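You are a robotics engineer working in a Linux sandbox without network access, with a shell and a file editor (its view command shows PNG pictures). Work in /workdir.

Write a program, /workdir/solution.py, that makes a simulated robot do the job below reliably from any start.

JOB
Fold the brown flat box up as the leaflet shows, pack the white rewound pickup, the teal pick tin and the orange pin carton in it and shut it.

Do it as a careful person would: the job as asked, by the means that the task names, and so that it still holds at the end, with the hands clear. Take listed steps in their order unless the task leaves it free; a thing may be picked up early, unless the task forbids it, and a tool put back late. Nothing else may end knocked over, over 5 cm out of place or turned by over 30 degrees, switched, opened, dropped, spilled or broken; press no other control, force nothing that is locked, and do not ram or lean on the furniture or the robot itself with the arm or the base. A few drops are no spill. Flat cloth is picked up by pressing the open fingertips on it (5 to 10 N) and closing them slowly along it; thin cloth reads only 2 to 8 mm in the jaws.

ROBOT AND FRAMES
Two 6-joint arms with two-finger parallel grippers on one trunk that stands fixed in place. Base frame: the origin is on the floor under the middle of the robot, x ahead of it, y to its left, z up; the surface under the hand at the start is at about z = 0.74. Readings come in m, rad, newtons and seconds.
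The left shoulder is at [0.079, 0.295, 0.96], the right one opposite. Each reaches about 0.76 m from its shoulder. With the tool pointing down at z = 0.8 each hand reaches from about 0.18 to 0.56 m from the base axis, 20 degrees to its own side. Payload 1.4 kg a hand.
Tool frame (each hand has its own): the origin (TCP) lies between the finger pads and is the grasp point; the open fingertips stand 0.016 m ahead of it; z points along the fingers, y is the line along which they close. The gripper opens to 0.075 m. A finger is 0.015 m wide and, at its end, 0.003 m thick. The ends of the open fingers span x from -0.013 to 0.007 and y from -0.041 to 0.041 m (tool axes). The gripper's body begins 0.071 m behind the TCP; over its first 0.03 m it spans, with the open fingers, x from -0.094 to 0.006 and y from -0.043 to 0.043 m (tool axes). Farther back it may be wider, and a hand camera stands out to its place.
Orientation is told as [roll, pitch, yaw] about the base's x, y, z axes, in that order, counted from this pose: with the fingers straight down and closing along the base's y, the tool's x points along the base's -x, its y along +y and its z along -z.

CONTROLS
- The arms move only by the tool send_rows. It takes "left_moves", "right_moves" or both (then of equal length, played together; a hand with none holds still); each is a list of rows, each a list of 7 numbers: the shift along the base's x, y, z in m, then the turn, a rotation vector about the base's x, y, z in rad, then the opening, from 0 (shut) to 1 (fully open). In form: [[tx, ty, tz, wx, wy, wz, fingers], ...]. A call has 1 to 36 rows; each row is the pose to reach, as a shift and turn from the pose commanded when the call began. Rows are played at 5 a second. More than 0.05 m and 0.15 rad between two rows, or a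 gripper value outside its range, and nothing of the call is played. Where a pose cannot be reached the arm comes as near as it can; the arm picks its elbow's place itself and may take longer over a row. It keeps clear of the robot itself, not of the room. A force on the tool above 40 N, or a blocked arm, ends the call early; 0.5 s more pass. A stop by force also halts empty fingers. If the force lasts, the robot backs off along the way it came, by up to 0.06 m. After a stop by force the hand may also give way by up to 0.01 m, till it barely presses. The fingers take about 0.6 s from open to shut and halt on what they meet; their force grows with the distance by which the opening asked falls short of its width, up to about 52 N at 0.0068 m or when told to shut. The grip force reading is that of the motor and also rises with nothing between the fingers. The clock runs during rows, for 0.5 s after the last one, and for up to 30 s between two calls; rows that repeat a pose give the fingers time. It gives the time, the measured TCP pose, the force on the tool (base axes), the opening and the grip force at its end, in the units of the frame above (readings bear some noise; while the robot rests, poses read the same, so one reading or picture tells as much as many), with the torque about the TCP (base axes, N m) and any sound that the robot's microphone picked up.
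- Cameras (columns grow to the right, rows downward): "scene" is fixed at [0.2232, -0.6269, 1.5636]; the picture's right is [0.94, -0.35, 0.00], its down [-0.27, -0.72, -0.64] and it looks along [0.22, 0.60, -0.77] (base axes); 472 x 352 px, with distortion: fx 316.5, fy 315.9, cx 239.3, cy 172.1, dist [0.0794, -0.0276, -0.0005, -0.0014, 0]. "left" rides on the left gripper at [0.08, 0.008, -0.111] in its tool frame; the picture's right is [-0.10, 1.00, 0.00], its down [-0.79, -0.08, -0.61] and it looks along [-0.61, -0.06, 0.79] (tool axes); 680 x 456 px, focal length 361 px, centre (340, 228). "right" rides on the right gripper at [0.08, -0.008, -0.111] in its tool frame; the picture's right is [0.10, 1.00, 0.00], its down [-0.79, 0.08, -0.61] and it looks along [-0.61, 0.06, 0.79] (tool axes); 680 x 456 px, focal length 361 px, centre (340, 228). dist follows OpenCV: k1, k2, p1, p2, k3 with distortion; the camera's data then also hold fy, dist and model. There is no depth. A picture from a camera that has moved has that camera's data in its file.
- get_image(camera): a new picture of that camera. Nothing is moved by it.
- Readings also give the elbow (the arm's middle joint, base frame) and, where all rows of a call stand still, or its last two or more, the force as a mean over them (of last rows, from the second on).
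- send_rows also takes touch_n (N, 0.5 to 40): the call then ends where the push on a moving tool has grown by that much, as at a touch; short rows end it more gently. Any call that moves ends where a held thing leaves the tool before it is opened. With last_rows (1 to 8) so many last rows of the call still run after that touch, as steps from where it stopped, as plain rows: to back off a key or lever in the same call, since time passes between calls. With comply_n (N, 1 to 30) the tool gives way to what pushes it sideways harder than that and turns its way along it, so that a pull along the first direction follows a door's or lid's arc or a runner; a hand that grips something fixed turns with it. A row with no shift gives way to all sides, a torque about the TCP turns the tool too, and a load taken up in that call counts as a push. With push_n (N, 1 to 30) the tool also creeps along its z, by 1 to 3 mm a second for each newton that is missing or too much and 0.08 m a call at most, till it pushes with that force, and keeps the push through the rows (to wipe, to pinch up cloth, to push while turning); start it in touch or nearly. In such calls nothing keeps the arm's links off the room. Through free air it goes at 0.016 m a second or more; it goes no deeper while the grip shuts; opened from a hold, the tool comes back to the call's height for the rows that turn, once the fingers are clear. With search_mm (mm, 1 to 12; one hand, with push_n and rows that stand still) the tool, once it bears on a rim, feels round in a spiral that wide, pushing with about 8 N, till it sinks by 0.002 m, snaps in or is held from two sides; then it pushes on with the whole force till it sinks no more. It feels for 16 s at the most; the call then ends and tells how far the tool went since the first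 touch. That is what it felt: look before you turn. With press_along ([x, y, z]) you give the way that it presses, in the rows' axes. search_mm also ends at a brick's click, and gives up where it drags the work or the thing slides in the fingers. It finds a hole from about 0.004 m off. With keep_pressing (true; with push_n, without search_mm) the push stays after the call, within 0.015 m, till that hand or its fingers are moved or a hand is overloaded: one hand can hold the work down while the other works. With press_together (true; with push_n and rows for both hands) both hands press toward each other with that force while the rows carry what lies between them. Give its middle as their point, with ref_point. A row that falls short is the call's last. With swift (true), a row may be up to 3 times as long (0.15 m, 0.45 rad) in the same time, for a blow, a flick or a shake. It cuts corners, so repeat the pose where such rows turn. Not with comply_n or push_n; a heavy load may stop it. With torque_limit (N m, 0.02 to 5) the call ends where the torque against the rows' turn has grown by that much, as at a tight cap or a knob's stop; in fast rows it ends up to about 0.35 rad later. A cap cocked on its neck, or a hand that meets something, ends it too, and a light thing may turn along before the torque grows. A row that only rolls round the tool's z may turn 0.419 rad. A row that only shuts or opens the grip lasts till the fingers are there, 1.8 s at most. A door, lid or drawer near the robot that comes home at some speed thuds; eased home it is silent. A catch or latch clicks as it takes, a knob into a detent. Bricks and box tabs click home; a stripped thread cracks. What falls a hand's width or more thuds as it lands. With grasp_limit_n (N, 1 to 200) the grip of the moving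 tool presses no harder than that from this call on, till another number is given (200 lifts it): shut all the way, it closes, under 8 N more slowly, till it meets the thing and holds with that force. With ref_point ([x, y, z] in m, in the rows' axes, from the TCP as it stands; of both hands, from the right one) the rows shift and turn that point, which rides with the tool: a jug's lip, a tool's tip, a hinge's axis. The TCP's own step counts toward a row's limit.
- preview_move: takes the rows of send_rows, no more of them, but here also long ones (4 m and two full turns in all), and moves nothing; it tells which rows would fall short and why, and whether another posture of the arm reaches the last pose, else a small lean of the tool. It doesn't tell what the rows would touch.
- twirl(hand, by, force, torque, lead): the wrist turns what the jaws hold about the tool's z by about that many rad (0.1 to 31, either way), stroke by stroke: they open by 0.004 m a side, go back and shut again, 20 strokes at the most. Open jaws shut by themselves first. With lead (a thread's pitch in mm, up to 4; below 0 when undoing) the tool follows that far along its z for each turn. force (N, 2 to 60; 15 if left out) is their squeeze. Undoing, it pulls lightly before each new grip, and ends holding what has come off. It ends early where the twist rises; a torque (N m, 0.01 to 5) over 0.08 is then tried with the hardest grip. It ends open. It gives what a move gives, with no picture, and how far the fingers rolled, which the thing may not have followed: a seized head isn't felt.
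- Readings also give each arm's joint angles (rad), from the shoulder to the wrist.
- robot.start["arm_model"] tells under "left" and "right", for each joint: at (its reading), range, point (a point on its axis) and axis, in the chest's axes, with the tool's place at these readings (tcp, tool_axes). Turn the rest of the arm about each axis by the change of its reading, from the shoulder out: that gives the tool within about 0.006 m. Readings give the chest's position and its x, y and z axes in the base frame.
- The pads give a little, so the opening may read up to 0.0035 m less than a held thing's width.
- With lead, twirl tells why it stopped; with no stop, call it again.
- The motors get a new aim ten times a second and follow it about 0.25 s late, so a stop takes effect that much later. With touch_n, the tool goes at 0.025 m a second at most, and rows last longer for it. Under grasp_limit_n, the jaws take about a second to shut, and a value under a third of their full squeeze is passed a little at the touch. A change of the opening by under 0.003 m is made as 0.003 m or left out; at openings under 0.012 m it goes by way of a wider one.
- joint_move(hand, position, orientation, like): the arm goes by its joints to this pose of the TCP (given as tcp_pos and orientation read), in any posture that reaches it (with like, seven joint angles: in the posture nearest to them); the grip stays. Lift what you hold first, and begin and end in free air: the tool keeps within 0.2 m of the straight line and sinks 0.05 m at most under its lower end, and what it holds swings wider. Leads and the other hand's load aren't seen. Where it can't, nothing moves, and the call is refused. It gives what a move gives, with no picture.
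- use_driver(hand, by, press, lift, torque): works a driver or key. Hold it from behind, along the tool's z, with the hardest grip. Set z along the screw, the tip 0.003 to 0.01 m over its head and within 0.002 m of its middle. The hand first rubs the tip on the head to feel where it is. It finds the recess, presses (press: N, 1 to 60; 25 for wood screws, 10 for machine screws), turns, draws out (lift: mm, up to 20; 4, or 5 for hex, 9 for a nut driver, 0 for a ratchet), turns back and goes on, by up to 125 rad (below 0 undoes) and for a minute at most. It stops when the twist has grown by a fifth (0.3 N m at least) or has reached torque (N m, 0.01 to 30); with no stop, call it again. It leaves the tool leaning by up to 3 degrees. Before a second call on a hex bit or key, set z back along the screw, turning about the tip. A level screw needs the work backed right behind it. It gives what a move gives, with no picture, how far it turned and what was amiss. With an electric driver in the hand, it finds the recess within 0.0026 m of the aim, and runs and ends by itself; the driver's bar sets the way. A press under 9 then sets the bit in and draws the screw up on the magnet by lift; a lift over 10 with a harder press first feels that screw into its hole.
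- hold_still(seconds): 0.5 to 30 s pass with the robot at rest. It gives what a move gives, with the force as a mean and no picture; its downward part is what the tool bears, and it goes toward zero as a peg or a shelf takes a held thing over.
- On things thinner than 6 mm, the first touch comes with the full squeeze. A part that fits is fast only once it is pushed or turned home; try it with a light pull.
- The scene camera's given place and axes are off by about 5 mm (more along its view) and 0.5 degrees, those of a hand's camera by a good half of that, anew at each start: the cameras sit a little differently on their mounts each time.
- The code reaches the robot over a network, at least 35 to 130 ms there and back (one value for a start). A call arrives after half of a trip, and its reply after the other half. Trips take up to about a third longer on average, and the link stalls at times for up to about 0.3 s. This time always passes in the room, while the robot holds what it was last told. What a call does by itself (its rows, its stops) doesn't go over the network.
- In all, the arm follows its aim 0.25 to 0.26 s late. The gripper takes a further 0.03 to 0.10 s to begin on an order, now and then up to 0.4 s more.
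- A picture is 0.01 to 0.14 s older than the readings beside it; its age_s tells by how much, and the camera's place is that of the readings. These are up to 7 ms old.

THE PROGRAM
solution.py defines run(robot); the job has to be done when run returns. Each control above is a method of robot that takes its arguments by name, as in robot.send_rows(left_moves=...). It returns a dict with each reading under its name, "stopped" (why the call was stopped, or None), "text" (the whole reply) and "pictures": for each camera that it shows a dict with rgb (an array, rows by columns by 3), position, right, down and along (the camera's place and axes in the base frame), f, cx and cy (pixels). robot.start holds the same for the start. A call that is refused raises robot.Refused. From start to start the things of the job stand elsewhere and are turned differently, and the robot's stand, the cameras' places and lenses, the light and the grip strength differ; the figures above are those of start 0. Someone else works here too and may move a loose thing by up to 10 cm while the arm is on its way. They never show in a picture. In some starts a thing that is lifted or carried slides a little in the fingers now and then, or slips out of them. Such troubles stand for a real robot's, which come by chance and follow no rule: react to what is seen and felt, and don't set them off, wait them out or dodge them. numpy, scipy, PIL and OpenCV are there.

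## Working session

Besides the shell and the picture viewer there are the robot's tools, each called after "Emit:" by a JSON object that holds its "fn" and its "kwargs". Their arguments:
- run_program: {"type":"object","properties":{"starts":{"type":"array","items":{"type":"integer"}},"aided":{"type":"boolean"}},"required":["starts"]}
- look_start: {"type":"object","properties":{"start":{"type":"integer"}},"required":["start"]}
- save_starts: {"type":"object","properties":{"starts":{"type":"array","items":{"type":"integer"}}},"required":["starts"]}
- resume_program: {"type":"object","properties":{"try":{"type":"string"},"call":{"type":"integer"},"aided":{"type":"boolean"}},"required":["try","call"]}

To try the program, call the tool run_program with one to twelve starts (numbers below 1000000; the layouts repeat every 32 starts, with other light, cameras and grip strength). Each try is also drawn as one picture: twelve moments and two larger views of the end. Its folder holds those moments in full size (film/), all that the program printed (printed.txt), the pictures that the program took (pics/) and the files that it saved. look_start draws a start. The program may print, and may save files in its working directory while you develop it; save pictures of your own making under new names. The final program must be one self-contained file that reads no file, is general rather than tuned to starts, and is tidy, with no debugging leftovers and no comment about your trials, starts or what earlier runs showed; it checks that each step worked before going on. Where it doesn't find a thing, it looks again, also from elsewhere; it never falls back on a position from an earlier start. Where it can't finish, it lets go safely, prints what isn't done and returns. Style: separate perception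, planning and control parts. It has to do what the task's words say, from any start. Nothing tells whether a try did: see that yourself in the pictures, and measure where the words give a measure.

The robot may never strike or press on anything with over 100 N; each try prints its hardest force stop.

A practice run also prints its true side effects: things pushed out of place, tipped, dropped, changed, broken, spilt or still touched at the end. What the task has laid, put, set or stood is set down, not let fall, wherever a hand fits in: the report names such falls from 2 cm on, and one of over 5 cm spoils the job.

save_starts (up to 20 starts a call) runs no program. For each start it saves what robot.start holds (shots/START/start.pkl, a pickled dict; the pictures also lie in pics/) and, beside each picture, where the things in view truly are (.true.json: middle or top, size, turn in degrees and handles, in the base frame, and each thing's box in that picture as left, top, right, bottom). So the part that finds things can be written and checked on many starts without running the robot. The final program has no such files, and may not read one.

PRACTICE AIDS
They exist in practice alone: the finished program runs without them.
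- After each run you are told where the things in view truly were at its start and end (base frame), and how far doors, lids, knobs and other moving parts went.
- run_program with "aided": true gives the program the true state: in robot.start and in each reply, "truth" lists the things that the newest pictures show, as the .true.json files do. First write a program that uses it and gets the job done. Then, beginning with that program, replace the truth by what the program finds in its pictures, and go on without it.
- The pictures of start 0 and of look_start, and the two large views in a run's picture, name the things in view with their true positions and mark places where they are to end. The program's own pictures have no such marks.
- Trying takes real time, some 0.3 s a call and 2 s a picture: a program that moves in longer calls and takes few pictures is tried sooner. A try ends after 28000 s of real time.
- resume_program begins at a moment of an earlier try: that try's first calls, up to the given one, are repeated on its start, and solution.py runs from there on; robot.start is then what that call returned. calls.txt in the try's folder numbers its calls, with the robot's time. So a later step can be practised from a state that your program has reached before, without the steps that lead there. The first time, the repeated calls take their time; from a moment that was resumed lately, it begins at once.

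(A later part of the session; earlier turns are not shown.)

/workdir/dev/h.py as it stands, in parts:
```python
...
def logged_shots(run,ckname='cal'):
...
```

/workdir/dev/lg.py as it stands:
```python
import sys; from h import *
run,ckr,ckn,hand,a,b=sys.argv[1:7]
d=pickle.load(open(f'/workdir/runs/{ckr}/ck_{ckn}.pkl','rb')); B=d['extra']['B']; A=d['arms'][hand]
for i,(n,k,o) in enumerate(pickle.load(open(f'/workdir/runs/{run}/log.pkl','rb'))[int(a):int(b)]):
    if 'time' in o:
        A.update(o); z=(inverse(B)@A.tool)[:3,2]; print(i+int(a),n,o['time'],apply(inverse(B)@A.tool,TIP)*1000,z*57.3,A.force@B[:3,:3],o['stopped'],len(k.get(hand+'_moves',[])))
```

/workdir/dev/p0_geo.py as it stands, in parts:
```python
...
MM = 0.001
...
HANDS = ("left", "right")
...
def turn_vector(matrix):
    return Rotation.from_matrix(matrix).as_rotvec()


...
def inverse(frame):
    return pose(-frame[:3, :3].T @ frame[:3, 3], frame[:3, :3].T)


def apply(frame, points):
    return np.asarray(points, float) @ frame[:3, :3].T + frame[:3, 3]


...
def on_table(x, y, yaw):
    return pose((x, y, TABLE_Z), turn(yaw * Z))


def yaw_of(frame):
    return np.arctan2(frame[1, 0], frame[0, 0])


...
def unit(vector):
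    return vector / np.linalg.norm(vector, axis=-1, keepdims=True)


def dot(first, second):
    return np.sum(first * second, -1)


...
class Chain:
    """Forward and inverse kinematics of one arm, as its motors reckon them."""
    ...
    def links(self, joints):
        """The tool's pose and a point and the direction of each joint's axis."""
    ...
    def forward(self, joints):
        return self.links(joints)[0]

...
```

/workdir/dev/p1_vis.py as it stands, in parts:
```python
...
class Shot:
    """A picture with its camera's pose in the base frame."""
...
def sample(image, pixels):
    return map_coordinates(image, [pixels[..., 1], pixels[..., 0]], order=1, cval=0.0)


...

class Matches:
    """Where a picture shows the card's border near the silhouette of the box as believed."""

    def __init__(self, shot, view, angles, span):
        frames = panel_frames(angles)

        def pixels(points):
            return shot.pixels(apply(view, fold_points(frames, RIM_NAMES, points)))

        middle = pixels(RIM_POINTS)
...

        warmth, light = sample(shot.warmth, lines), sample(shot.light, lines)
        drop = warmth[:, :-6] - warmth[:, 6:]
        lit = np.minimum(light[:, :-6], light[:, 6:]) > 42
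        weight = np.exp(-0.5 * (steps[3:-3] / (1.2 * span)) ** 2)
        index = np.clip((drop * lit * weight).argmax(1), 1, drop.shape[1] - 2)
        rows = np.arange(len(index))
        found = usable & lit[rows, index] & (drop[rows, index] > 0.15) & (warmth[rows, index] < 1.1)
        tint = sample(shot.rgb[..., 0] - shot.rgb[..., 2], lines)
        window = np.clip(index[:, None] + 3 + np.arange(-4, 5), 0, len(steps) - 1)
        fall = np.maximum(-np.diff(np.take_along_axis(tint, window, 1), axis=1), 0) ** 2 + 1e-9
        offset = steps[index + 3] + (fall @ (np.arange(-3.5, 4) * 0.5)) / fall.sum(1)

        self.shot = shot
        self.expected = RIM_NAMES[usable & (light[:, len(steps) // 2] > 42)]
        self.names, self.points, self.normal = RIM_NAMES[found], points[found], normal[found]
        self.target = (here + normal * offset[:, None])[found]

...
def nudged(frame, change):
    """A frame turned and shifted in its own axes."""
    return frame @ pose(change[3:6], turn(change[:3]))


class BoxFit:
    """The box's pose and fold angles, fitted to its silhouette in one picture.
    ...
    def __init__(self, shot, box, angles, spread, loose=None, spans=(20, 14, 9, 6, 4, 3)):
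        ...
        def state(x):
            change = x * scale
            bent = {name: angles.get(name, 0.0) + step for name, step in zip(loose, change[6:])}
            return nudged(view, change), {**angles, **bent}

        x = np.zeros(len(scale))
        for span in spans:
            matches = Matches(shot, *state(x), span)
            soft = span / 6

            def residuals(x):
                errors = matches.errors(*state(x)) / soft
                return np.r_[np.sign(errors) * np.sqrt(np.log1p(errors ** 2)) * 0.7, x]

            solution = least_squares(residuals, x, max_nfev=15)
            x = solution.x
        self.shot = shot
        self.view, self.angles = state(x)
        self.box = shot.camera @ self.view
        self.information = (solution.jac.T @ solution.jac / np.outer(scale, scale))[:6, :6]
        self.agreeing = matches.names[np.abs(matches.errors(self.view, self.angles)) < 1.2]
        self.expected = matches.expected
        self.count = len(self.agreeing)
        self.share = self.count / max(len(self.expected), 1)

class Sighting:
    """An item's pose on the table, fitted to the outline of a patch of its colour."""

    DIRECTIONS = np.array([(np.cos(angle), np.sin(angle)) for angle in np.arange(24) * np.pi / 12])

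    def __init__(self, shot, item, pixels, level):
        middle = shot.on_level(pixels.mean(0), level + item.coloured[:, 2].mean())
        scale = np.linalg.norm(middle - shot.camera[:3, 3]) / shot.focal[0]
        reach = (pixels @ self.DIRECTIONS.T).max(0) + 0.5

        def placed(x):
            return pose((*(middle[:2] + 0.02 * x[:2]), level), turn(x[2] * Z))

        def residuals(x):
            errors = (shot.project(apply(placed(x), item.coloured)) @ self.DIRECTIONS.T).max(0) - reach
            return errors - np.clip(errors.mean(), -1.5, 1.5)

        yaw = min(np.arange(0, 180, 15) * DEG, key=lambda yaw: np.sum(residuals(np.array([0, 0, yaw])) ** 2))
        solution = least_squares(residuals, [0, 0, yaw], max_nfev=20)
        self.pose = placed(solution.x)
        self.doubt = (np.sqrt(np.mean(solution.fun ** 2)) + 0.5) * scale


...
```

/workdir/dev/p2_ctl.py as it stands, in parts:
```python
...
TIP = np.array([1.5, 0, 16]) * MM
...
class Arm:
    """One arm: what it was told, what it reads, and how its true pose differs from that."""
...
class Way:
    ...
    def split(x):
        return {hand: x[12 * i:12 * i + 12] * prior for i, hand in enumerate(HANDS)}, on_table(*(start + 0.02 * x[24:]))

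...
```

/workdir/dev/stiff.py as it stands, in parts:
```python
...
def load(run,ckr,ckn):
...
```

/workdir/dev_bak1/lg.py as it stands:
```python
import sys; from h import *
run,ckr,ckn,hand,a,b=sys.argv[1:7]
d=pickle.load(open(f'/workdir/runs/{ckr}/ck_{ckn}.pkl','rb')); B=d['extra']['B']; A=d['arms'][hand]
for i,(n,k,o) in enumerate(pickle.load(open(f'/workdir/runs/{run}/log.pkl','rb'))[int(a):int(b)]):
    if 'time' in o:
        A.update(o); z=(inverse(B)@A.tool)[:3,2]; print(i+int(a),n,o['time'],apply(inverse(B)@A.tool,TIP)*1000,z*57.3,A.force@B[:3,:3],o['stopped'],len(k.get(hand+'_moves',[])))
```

View /workdir/tmp/f.png

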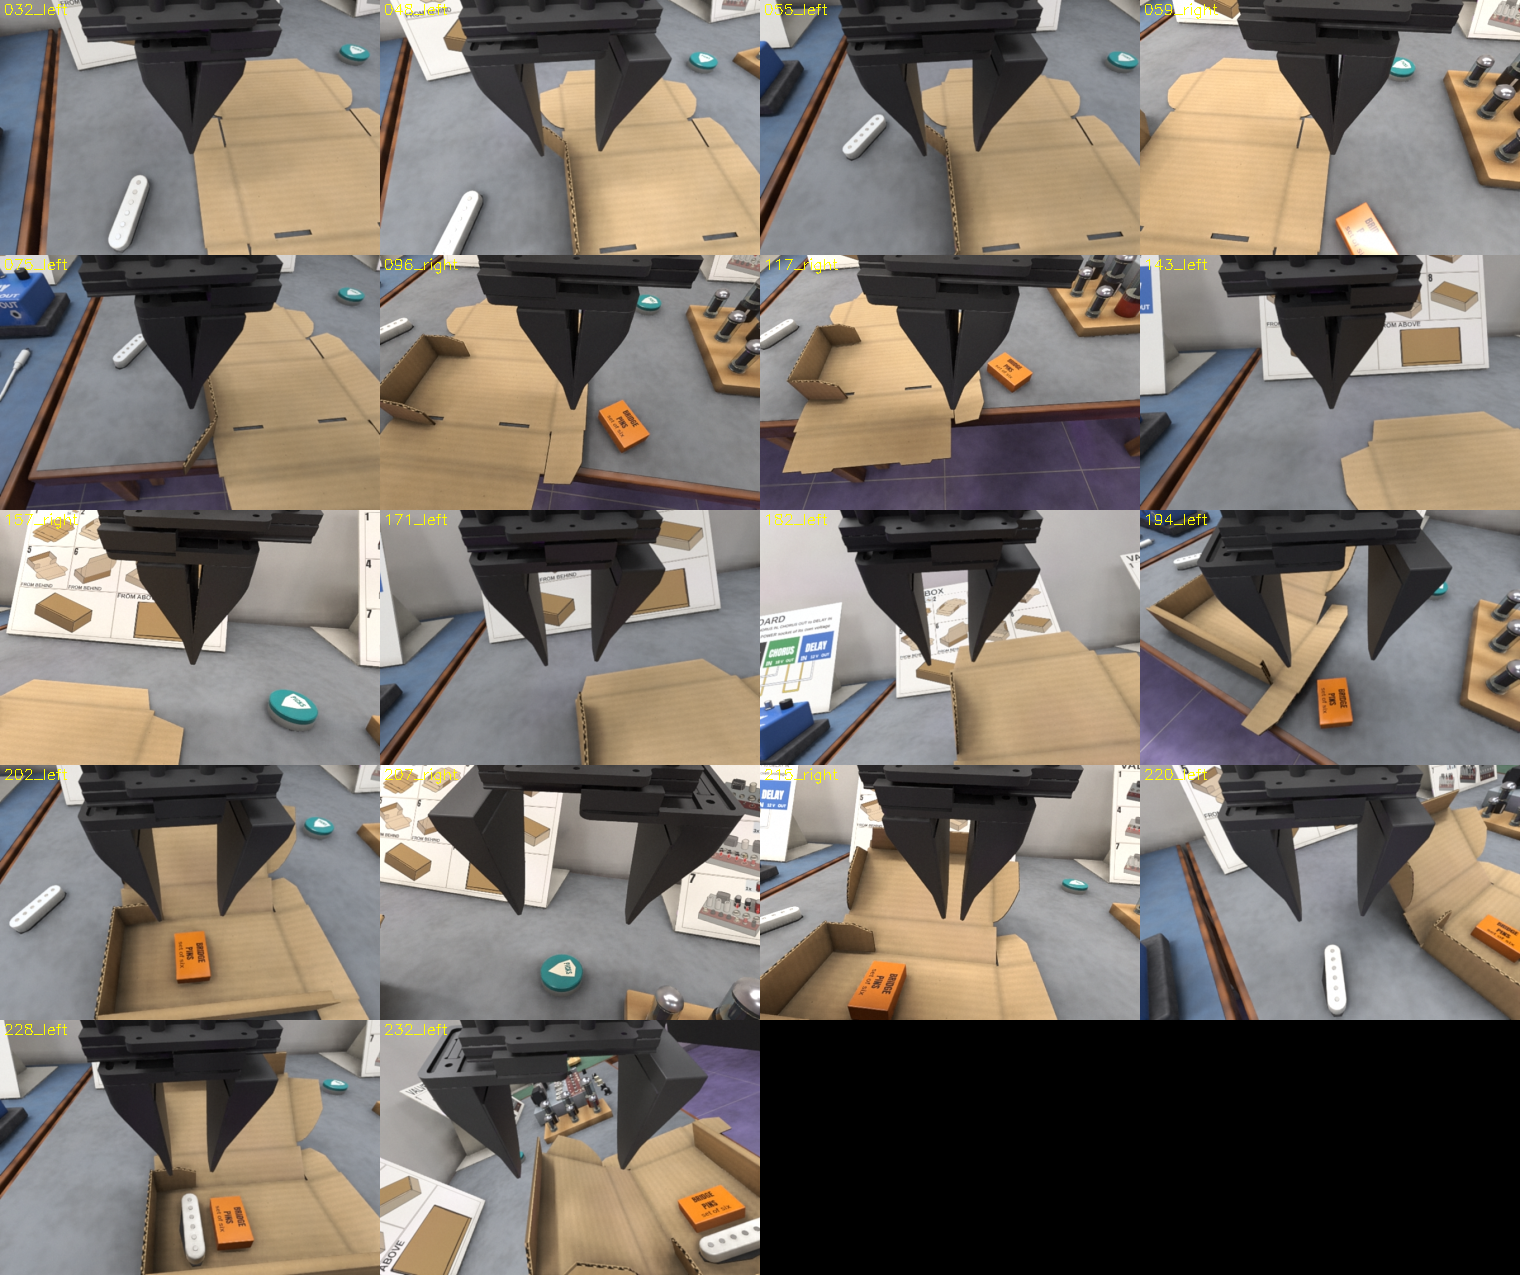

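```bash
cd /workdir/dev; for k in 23 16; do python lg.py 057_start$k 057_start$k s4 left 80 88; done; grep -n -A8 "^catch" ../runs/057_start7/printed.txt | cut -c1-200; grep -A22 "^wing" ../runs/057_start7/printed.txt | cut -c1-200 | head -30; grep -A5 "^tin" ../runs/057_start7/printed.txt | cut -c1-200
```

```text
80 send_rows 221.2 [-100.4 -138.    94.8] [  3.5  -0.1 -57.2] [ 0.5 -1.   0.6] None 7
82 send_rows 224.8 [ -98.8 -138.7   13.5] [  3.5  -0.2 -57.2] [ 0.1 -0.2  2. ] None 9
83 send_rows 226.6 [-102.3 -140.    -1.3] [  2.3  -0.  -57.3] [-3.3 -1.4  6.8] None 6
84 send_rows 228.2 [ -88.2 -136.7    0.6] [  3.5   0.4 -57.2] [-11.3  -1.3   1.8] None 5
85 send_rows 232.5 [-56.4 -41.  101.1] [ 21.5   4.3 -53. ] [0.8 0.2 0.8] None 18
86 hold_still 236.6 [-56.4 -40.9 101.1] [ 21.5   4.3 -53. ] [-0.3 -1.   0.2] None 0
87 send_rows 238.0 [-106.7  -64.1   86.8] [ 14.1   0.  -55.5] [ 1.9  2.8 -0.2] None 4
80 send_rows 230.4 [-101.6 -138.9   94.5] [  3.1  -0.1 -57.2] [ 0.1 -2.2 -1. ] None 7
82 send_rows 234.2 [-100.4 -137.3   11.3] [  3.1  -0.1 -57.2] [-0.2 -2.5  1.5] None 9
83 send_rows 236.1 [-102.9 -137.    -3.6] [  2.8  -0.  -57.2] [ 0.  -1.2  6.2] None 6
84 send_rows 237.8 [ -88.5 -135.6   -2.9] [  3.7  -0.1 -57.2] [-8.9  4.2  6.6] None 5
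85 send_rows 242.1 [-87.6 -52.9  82.3] [ 13.8   1.8 -55.6] [-10.1  -6.6  -2.6] None 18
86 hold_still 246.2 [-87.6 -52.7  82.5] [ 13.8   1.9 -55.6] [-9.2 -4.5 -1.4] None 0
87 send_rows 247.7 [-108.9  -62.4   82.3] [ 13.6  -0.2 -55.7] [1.  5.1 0.3] None 4
41:catch right [[0.0, 0.0], [0.0, 0.0]]
42-[92] 246s push: LS=90 RS=17 lfe=84 lbe=86 top=-1 box[392, 103, 741] -88 t0 |r tip[90.5, -136.5, -8.5] P[-9.3, 0.1, -4.4] w0
43-[93] 250s caught: LS=88 RS=17 lfe=89 lbe=86 FW=88 top=6 IW=4 box[391, 104, 741] -89 t0 |r tip[89.6, -55.8, 79.4] P[-11.4, 2.0, -3.4] w0
44-[96] 258s lifted: LS=88 RS=17 lfe=86 lbe=86 FW=48 top=1 IW=1 box[391, 104, 741] -89 t0 |r tip[111.9, -62.0, 75.3] P[-1.0, -0.1, -1.4] w0
45-[98] 266s rolled: LS=89 RS=17 lfe=92 lbe=86 FW=91 top=89 IW=12 box[391, 103, 741] -89 t0 |r tip[38.0, -39.4, 35.7] P[0.3, -0.8, -2.4] w47
46-[100] 270s r130: LS=90 RS=17 lfe=90 lbe=86 FW=91 top=99 IW=24 box[392, 103, 741] -89 t0 |r tip[37.9, -42.4, 22.8] P[-0.2, 0.4, -5.1] w37
47-[102] 273s latch 200: LS=90 RS=17 lfe=90 lbe=85 rbe=2 FW=88 top=80 IW=86 BW=3 box[397, 105, 745] -89 t3 |r tip[35.8, -48.1, 26.7] P[-0.4, -1.3, -0.6] w13
48-[103] 276s latch 22: LS=90 RS=17 lfe=90 lbe=85 rbe=1 FW=89 top=79 IW=88 box[397, 104, 741] -89 t0 |r tip[42.1, -53.4, 10.7] P[0.3, -1.3, -13.4] w14
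49-[104] 277s latch 15: LS=90 RS=17 lfe=90 lbe=85 rbe=1 FW=89 top=79 IW=88 box[397, 104, 741] -89 t0 |r tip[41.5, -54.1, 10.9] P[0.6, -1.4, -12.8] w14
wing left [[0.0, 0.0], [0.0, 0.0]]
[115] 301s push: LS=90 RS=17 lbe=85 rbe=1 top=80 IW=99 box[392, 102, 742] -88 t0 |l tip[-120.7, 157.6, -1.3] P[12.1, 2.4, -8.8] w0
[116] 304s caught: LS=90 RS=17 lbe=85 rbe=1 top=80 IW=99 lw=41 box[392, 102, 742] -88 t0 |l tip[-111.9, 158.4, 22.8] P[13.5, -0.1, -3.8] w0
[117] 311s turned: LS=90 RS=17 lbe=85 rbe=1 top=80 IW=99 lw=134 box[393, 102, 742] -88 t0 |l tip[-71.9, 162.5, 22.3] P[1.8, -1.1, -0.7] w0
[118] 313s peak: LS=90 RS=17 lbe=85 rbe=1 top=80 IW=99 lw=172 box[393, 102, 742] -88 t0 |l tip[-62.8, 157.1, 3.5] P[0.3, -1.5, -7.8] w0
[121] 323s folded: LS=90 RS=17 lbe=85 rbe=1 top=80 IW=99 lw=101 box[393, 103, 742] -88 t0 |l tip[-116.9, 162.5, 75.6] P[-0.5, -0.0, 0.4] w0
CK s6 call 122
  fit 69 1.0 [-0.1 -1.6 -1.4] -0.3 {'lbe': 87, 'rbe': 84, 'lw': 96}
wing right [[0.0, -7.0], [0.0, 0.0]]
[127] 334s push: LS=90 RS=17 lfe=90 lbe=85 rbe=1 IW=99 lw=101 box[393, 103, 742] -88 t0 |r tip[122.0, 154.3, -4.8] P[-12.4, 2.8, -8.1] w0
[128] 338s caught: LS=90 RS=17 lfe=90 lbe=85 rbe=1 IW=99 lw=101 rw=35 box[393, 103, 742] -88 t0 |r tip[115.2, 154.5, 17.0] P[-13.0, 0.4, -3.7] w0
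[129] 344s turned: LS=90 RS=17 lfe=90 lbe=85 rbe=1 IW=99 lw=101 rw=36 box[393, 103, 742] -88 t0 |r tip[65.0, 156.0, 20.6] P[0.5, -0.2, 0.1] w0
[130] 346s peak: LS=90 RS=17 lfe=90 lbe=85 rbe=1 IW=99 lw=101 rw=36 box[393, 103, 742] -88 t0 |r tip[63.0, 144.0, -4.3] P[-0.3, 1.4, -8.4] w0
[133] 356s folded: LS=90 RS=17 lfe=90 lbe=85 rbe=1 top=80 lw=101 rw=36 box[394, 101, 742] -88 t0 |r tip[116.7, 162.0, 76.1] P[0.3, -0.3, 0.5] w0
CK s7 call 134
  fit 73 0.87 [ 0.3  4.9 -0.1] 0.3 {'lbe': 87, 'rbe': 84, 'lw': 101, 'rw': 96}
back left [[0.0, 0.0], [0.0, 0.0]]
[141] 374s wing held: RS=17 lfe=90 lbe=85 FW=90 top=80 IW=101 BW=-1 lid=-1 flap=1 lw=98 box[396, 102, 742] -88 t1 |l tip[-89.2, 164.2, 17.8] P[0.5, 0.8, -1.8] w3
[142] 378s up: LS=90 RS=17 lfe=90 rfe=1 lbe=90 FW=91 top=81 IW=100 lid=-3 flap=1 lw=97 box[392, 105, 744] -85 t2 |l tip[-91.8, 19.2, 103.9] P[1.0, -11.9, 5.2] w3
[145] 387s let go: LS=90 RS=17 lfe=90 rfe=1 lbe=86 rbe=1 FW=90 top=81 IW=100 BW=46 lw=98 box[397, 102, 743] -89 t1 |l tip[-79.5, 51.4, 147.5] P[-0.2, 1.0, -1.3] w30
  fit 59 0.73 [-2.3  1.8 -1. ] -0.9 {'lbe': 87, 'rbe': 84, 'lw': 101, 'rw': 92, 'b': 43, 'l': 5}
[148] 402s pinched: RS=17 lfe=90 rfe=1 rbe=1 FW=90 top=81 IW=100 BW=41 lid=4 flap=46 lw=98 box[397, 102, 741] -89 t0 |l tip[-43.6, 163.1, 118.2] P[-0.1, -2.1, 0.1] w3
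[149] 406s peak: RS=17 lfe=90 rfe=1 lbe=86 FW=90 top=81 IW=100 BW=30 lid=2 flap=123 lw=98 box[397, 101, 741] -89 t0 |l tip[-43.6, 163.9, 84.5] P[-0.4, -0.7, 2.1] w3
[151] 412s flap: RS=17 lfe=90 rfe=1 rbe=1 FW=90 top=81 IW=100 BW=41 lid=1 flap=70 lw=98 box[398, 101, 742] -89 t0 |l tip[-80.7, 133.3, 153.9] P[-1.3, -1.9, 2.4] w20
CK s8 call 153
carton left True [ 3.4 -2.1]
[159] 433s picked: RS=17 rfe=1 rbe=1 FW=89 top=80 IW=99 BW=41 rw=36 box[397, 101, 741] -89 t0 |l tip[182.6, -38.7, 4.8] P[0.1, 0.0, -0.7] w33
[160] 438s over None: LS=90 RS=17 lfe=90 lbe=86 FW=89 top=80 IW=99 BW=41 lid=1 flap=70 lw=98 box[397, 101, 741] -89 t0 |l tip[-11.0, 5.4, 66.2] P[0.3, 0.0, -3.0] w33
[162] 441s put: LS=90 RS=17 lfe=90 lbe=86 rbe=1 FW=89 top=80 IW=99 BW=41 lid=1 lw=98 box[397, 101, 741] -89 t0 |l tip[-11.9, 4.7, 6.1] P[-0.1, 0.0, -0.9] w33
  fit 39 0.49 [ 4.7  1.4 -0.1] -0.0 {'lbe': 86, 'rbe': 84, 'lw': 101, 'rw': 92, 'b': 44, 'l': 5, 'f': 68}
tin right True [-0.2 -3.2]
[171] 463s picked: LS=90 RS=17 lfe=90 rbe=1 lid=1 flap=70 rw=36 box[397, 101, 741] -89 t0 |r tip[239.4, 212.8, 3.8] P[0.0, 0.2, -0.2] w0
[172] 466s over None: RS=17 lfe=90 rfe=1 lbe=86 rbe=1 FW=89 top=80 IW=99 BW=41 lid=1 rw=36 box[397, 101, 741] -89 t0 |r tip[45.0, 2.7, 61.6] P[0.8, -0.8, 1.7] w0
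[174] 469s put: LS=90 RS=17 lfe=90 rfe=1 lbe=86 rbe=1 FW=89 top=80 IW=99 BW=41 lid=1 box[397, 101, 741] -89 t0 |r tip[48.7, 0.7, 3.9] P[0.1, -0.1, 0.3] w0
  fit 56 0.62 [ 0.7 -1.8  0.9] 0.7 {'lbe': 84, 'rbe': 85, 'lw': 98, 'rw': 92, 'b': 41, 'l': 0, 'f': 67}
[(array([286.5, 287.3,   3. ]), np.float64(1.2))]
```

```bash
cd /workdir/dev; python - <<'E'
p='p1_vis.py'; s=open(p).read()
s=s.replace('''class Sighting:
''','''class MountFit:
    """How a hand's camera truly sits on its mount, fitted to the outline of the hand's own fingertips."""

    SPREAD = np.array([0.005, 0.005, 0.005, 0.002, 0.002, 0.004])
    OUTLINE = np.array([(7, 10.7, -24), (7, 6.86, -15), (7, 5.41, -8), (7, 4.03, 0), (7, 2.08, 11), (7, 1.6, 12.15),
                        (7, 0.6, 12.15), (-8.65, 0, 11), (-18.3, 0, 0), (-27.2, 0, -14)]) * MM
    SAMPLES = (9, 7, 8, 11, 0, 4, 0, 11, 14)

    def __init__(self, shots, on_tool, width):
        light = np.mean([shot.light for shot in shots], 0)
        ends = np.array([(a + (b - a) * (k + 0.45) / count, a + (b - a) * (k + 0.55) / count) + width / 2 * Y
                         for a, b, count in zip(self.OUTLINE, self.OUTLINE[1:], self.SAMPLES) for k in range(count)])
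        ends = np.r_[ends, ends[:, ::-1] * [1, -1, 1]]

        def pixels(x):
            return shots[0].pixels(apply(inverse(nudged(on_tool, x * self.SPREAD)), ends))

        x = np.zeros(6)
        for span in (14, 10, 6, 3, 2):
            here, along = pixels(x).mean(1), unit(np.diff(pixels(x), axis=1)[:, 0])
            normal = np.c_[-along[:, 1], along[:, 0]]
            steps = np.arange(-span - 3, span + 3.01, 0.5)
            lines = sample(light, here[:, None] + normal[:, None] * steps[:, None])
            rise = (lines[:, 6:] - lines[:, :-6]) * (lines[:, :-6] < 85)
            found = rise.max(1) > 22
            target = here + normal * steepest(-lines, steps, rise.argmax(1))[:, None]
            solution = least_squares(lambda x: np.r_[softened(dot(pixels(x).mean(1) - target, normal)[found], span), x], x)
            x = solution.x
        self.change, self.weight = x * self.SPREAD, np.linalg.qr(solution.jac)[1] / self.SPREAD
        self.share = np.mean(found & (np.abs(dot(pixels(x).mean(1) - target, normal)) < 0.7))


class Sighting:
''')
s=s.replace('''        tint = sample(shot.rgb[..., 0] - shot.rgb[..., 2], lines)
        window = np.clip(index[:, None] + 3 + np.arange(-4, 5), 0, len(steps) - 1)
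        fall = np.maximum(-np.diff(np.take_along_axis(tint, window, 1), axis=1), 0) ** 2 + 1e-9
        offset = steps[index + 3] + (fall @ (np.arange(-3.5, 4) * 0.5)) / fall.sum(1)
''','''        offset = steepest(sample(shot.rgb[..., 0] - shot.rgb[..., 2], lines), steps, index)
''')
s=s.replace('''class Matches:
''','''def steepest(lines, steps, index):
    """Where each line, sampled at half-pixel steps, falls most steeply in the three pixels after an index."""
    window = np.clip(index[:, None] + np.arange(-1, 8), 0, len(steps) - 1)
    fall = np.maximum(-np.diff(np.take_along_axis(lines, window, 1), axis=1), 0) ** 2 + 1e-9
    return steps[index + 3] + (fall @ (np.arange(-3.5, 4) * 0.5)) / fall.sum(1)


def softened(errors, span):
    """Residuals in which matches that are off by much of the searched span count little."""
    return 0.7 * np.sign(errors) * np.sqrt(np.log1p((6 * errors / span) ** 2))


class Matches:
''')
s=s.replace('''            soft = span / 6

            def residuals(x):
                errors = matches.errors(*state(x)) / soft
                return np.r_[np.sign(errors) * np.sqrt(np.log1p(errors ** 2)) * 0.7, x]

            solution = least_squares(residuals, x, max_nfev=15)
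''','''            solution = least_squares(lambda x: np.r_[softened(matches.errors(*state(x)), span), x], x, max_nfev=15)
''')
open(p,'w').write(s)
E
cat > ../tmp/mf.py <<'E'
import sys; sys.path.insert(0,'/workdir/dev')
from h import *
np.set_printoptions(precision=2)
for k in (2,7,16,23):
    st=pickle.load(open(f'/workdir/shots/{k}/start.pkl','rb'))
    rig,shots,B=logged_shots(f'057_start{k}','s0')
    for h in HANDS:
        a=Arm(st,h); s=Shot(st['pictures'][h]); on=inverse(a.read)@s.told
        f=MountFit([s],on,.075); g=MountFit([q for q in shots[:10] if q.hand==h],on,0.)
        te=lambda c:(apply(on@inverse(nudged(on,c)),TIP)-TIP)*1000
        print(k,h,round(f.share,2),f.change*1000,te(f.change),'| shut',round(g.share,2),te(g.change),'| old',te(rig.arms[h].mount))
E
OMP_NUM_THREADS=1 python ../tmp/mf.py
```

```text
2 left 0.94 [0.93 8.6  1.56 2.2  0.14 3.17] [ 2.28 -3.29 -2.51] | shut 0.55 [ 0.53 -3.36 -0.58] | old [ 0.55 -3.24 -0.93]
2 right 0.98 [ 2.26 -8.84  2.63 -0.91 -0.08 -2.06] [-1.38  2.34  1.39] | shut 0.55 [-3.12  2.31  3.4 ] | old [-1.35  2.8   2.38]
7 left 0.98 [-0.9   1.42 -0.37  0.51  1.24 -2.06] [-0.1  -0.73  2.46] | shut 0.55 [-2.15 -0.88  4.66] | old [-1.27 -0.9   3.29]
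7 right 0.95 [ 1.28 -1.49 -0.92  1.57  0.34  3.54] [ 2.13 -1.56 -2.68] | shut 0.55 [-0.45 -1.51  0.67] | old [ 1.37 -2.01  0.42]
16 left 0.46 [-0.3  -0.33 -0.86 -1.81  2.77 -5.35] [-1.23  1.78  5.94] | shut 0.55 [-3.42  1.69  8.51] | old [-2.9   1.1   8.87]
16 right 0.94 [ 5.07 -5.61 -4.46  1.8  -0.11  0.11] [-0.75 -0.82 -0.55] | shut 0.55 [-3.39 -0.7   2.77] | old [-0.67 -0.39  0.48]
23 left 1.0 [ 3.48  3.6   3.7  -0.    1.46 -1.96] [-0.44 -0.66  2.16] | shut 0.56 [-2.58 -0.78  4.82] | old [-1.92 -0.62  3.23]
23 right 0.97 [ 2.48 -2.22  5.51  0.63 -0.31 -3.88] [-2.98 -0.09  2.67] | shut 0.55 [-5.2  -0.03  5.29] | old [-2.54 -0.58  4.21]
```

```bash
cd /workdir/dev; cat > ../tmp/am0.py <<'E'
import sys; sys.path.insert(0,'/workdir/dev')
from h import *
D=[]
for run,ckn in [(f'056_start{k}','cal') for k in range(8)]+[(f'057_start{k}','s0') for k in (16,23)]:
    log=pickle.load(open(f'/workdir/runs/{run}/log.pkl','rb')); st=log[0][2]
    rig,shots,B=logged_shots(run,ckn); shots=shots[:10]
    fits=[BoxFit(s,B,{},np.r_[[0.06]*3,[0.02]*3],spans=(9,6,4,3)) for s in shots]
    M={}
    for h in HANDS:
        a=Arm(st,h); s=Shot(st['pictures'][h]); M[h]=MountFit([s],inverse(a.read)@s.told,.075)
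    prev={h:None for h in HANDS}; dirs=[]; last={h:np.array(st[h+'_joint angles'])[Chain.JOINTS] for h in HANDS}; d={}
    for n,k,o in log[1:24]:
        if n=='get_image': dirs.append(d[k['camera']])
        else:
            for h in HANDS:
                j=np.array(o[h+'_joint angles'])[Chain.JOINTS]; d[h]=j-last[h] if np.abs(j-last[h]).max()>.01 else d.get(h); last[h]=j
    D.append(dict(run=run,chains={h:rig.arms[h].chain for h in HANDS},B=B,M={h:(m.change,m.weight,m.share) for h,m in M.items()},
      V=[(f.shot.hand,f.shot.joints,inverse(rig.arms[f.shot.hand].chain.forward(f.shot.joints))@f.shot.told,f.view,f.information,dd) for f,dd in zip(fits,dirs)]))
    print(run,[round(m.share,2) for m in M.values()],flush=True)
pickle.dump(D,open('/workdir/tmp/am.pkl','wb'))
E
OMP_NUM_THREADS=1 python ../tmp/am0.py
cat > ../tmp/am1.py <<'E'
import sys; sys.path.insert(0,'/workdir/dev')
from h import *
np.set_printoptions(precision=2)
D=pickle.load(open('/workdir/tmp/am.pkl','rb'))
slack=np.diag(np.r_[[0.003]*3,[0.0007]*3]**2)
def feats(ch,j,d):
    tool,pts,ax=ch.links(j); w=apply(tool,[-.04,0,-.13])
    tq=lambda i,ms:sum(ax[i]@np.cross(p-pts[i],-m*Z) for p,m in ms)
    hand=[(w,12.)]; fore=[((pts[2]+pts[3])/2,12.),(pts[3],4.)]; up=[((pts[1]+pts[2])/2,14.)]
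    F=np.zeros((16,6))
    F[0,1]=tq(1,hand+fore+up); F[1,2]=tq(2,hand+fore); F[2,3]=tq(3,hand); F[3,4]=tq(4,hand)
    for i in range(6): F[4+i,i]=np.sign(d[i])*.01; F[10+i,i]=(j[i]-[0,.6,1.6,.8,1.5,0][i])*.01
    return F
# linearise per start; solve shared features
prior=np.array([0.015,0.015,0.03,0.06,0.06,0.06])
def build(S,g):
    ch=S['chains']; start=np.array([*S['B'][:2,3],yaw_of(S['B'])]); W=[np.linalg.cholesky(np.linalg.inv(np.linalg.inv(v[4])+slack)).T for v in S['V']]; FF=[feats(ch[v[0]],v[1],v[5]) for v in S['V']]
    def res(x):
        gg=x[27:]; box=on_table(*(start+.02*x[24:27])); r=[]
        for i,h in enumerate(HANDS):
            r+= [x[12*i:12*i+6], S['M'][h][1]@(x[12*i+6:12*i+12]*.003-S['M'][h][0])*(.5 if S['M'][h][2]>.8 else .2)]
        for v,w,F in zip(S['V'],W,FF):
            i=HANDS.index(v[0]); e=x[12*i:12*i+12]
            gap=inverse(box)@nudged(ch[v[0]].forward(v[1]+e[:6]*prior+gg@F)@v[2],e[6:]*.003)@v[3]
            r.append(w@np.r_[turn_vector(gap[:3,:3]),gap[:3,3]])
        return np.concatenate(r)
    s=least_squares(lambda x:res(np.r_[x,g]),np.zeros(27),max_nfev=6); x=np.r_[s.x,g]; r=res(x)
    J=np.array([(res(x+1e-5*e)-r)/1e-5 for e in np.eye(len(x))]).T
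    Q=np.eye(len(r))-J[:,:27]@np.linalg.pinv(J[:,:27]); return Q@r,Q@J[:,27:]
g=np.zeros(16); g[2]=.012
R=[build(S,g) for S in D]; r=np.concatenate([a for a,b in R]); J=np.concatenate([b for a,b in R])
print('base',r@r/len(D))
names='s2 s3 s4 s5 b1 b2 b3 b4 b5 b6 g1 g2 g3 g4 g5 g6'.split()
for sel in [[i] for i in range(16)]+[[0,1,2,3],list(range(10)),list(range(16))]:
    c=np.linalg.lstsq(J[:,sel],-r,rcond=None)[0]; e=r+J[:,sel]@c
    per=sum(np.sum((a+b[:,sel]@np.linalg.lstsq(b[:,sel],-a,rcond=None)[0])**2) for a,b in R)/len(D)
    print([names[i] for i in sel],np.round(g[sel]+c,4).tolist(),round(e@e/len(D),1),'per-start',round(per,1))
E
OMP_NUM_THREADS=1 python ../tmp/am1.py
```

```text
056_start0 [np.float64(0.99), np.float64(0.76)]
056_start1 [np.float64(0.95), np.float64(0.73)]
056_start2 [np.float64(0.94), np.float64(0.98)]
056_start3 [np.float64(1.0), np.float64(0.88)]
056_start4 [np.float64(1.0), np.float64(0.75)]
056_start5 [np.float64(1.0), np.float64(0.93)]
056_start6 [np.float64(1.0), np.float64(0.85)]
056_start7 [np.float64(0.98), np.float64(0.95)]
057_start16 [np.float64(0.46), np.float64(0.94)]
057_start23 [np.float64(1.0), np.float64(0.97)]
base 54.06026169179967
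['s2'] [0.0011] 49.2 per-start 48.9
['s3'] [0.0081] 38.4 per-start 37.8
['s4'] [0.0216] 39.5 per-start 38.8
['s5'] [0.0057] 53.6 per-start 52.9
['b1'] [0.0226] 53.8 per-start 52.9
['b2'] [0.0052] 54.1 per-start 53.5
['b3'] [-0.0394] 53.4 per-start 52.5
['b4'] [-0.0954] 51.9 per-start 51.4
['b5'] [-0.0172] 54.0 per-start 53.7
['b6'] [0.0338] 53.9 per-start 53.6
['g1'] [0.456] 51.7 per-start 49.9
['g2'] [0.8846] 51.2 per-start 50.7
['g3'] [-0.2703] 53.2 per-start 52.7
['g4'] [-0.7384] 45.8 per-start 45.2
['g5'] [-0.3241] 53.3 per-start 52.5
['g6'] [-0.1618] 53.2 per-start 53.0
['s2', 's3', 's4', 's5'] [0.0006, 0.0044, 0.0169, 0.0079] 34.9 per-start 32.7
['s2', 's3', 's4', 's5', 'b1', 'b2', 'b3', 'b4', 'b5', 'b6'] [0.0009, 0.0042, 0.019, 0.0048, 0.0004, -0.044, 0.0274, 0.079, -0.0517, -0.015] 33.4 per-start 28.6
['s2', 's3', 's4', 's5', 'b1', 'b2', 'b3', 'b4', 'b5', 'b6', 'g1', 'g2', 'g3', 'g4', 'g5', 'g6'] [0.0007, 0.0034, 0.0289, -0.0024, -0.0311, -0.0434, 0.0417, 0.0743, -0.0463, 0.0209, 0.1578, 0.7076, 0.504, 1.1642, -0.3794, -0.1539] 31.4 per-start 24.0
```

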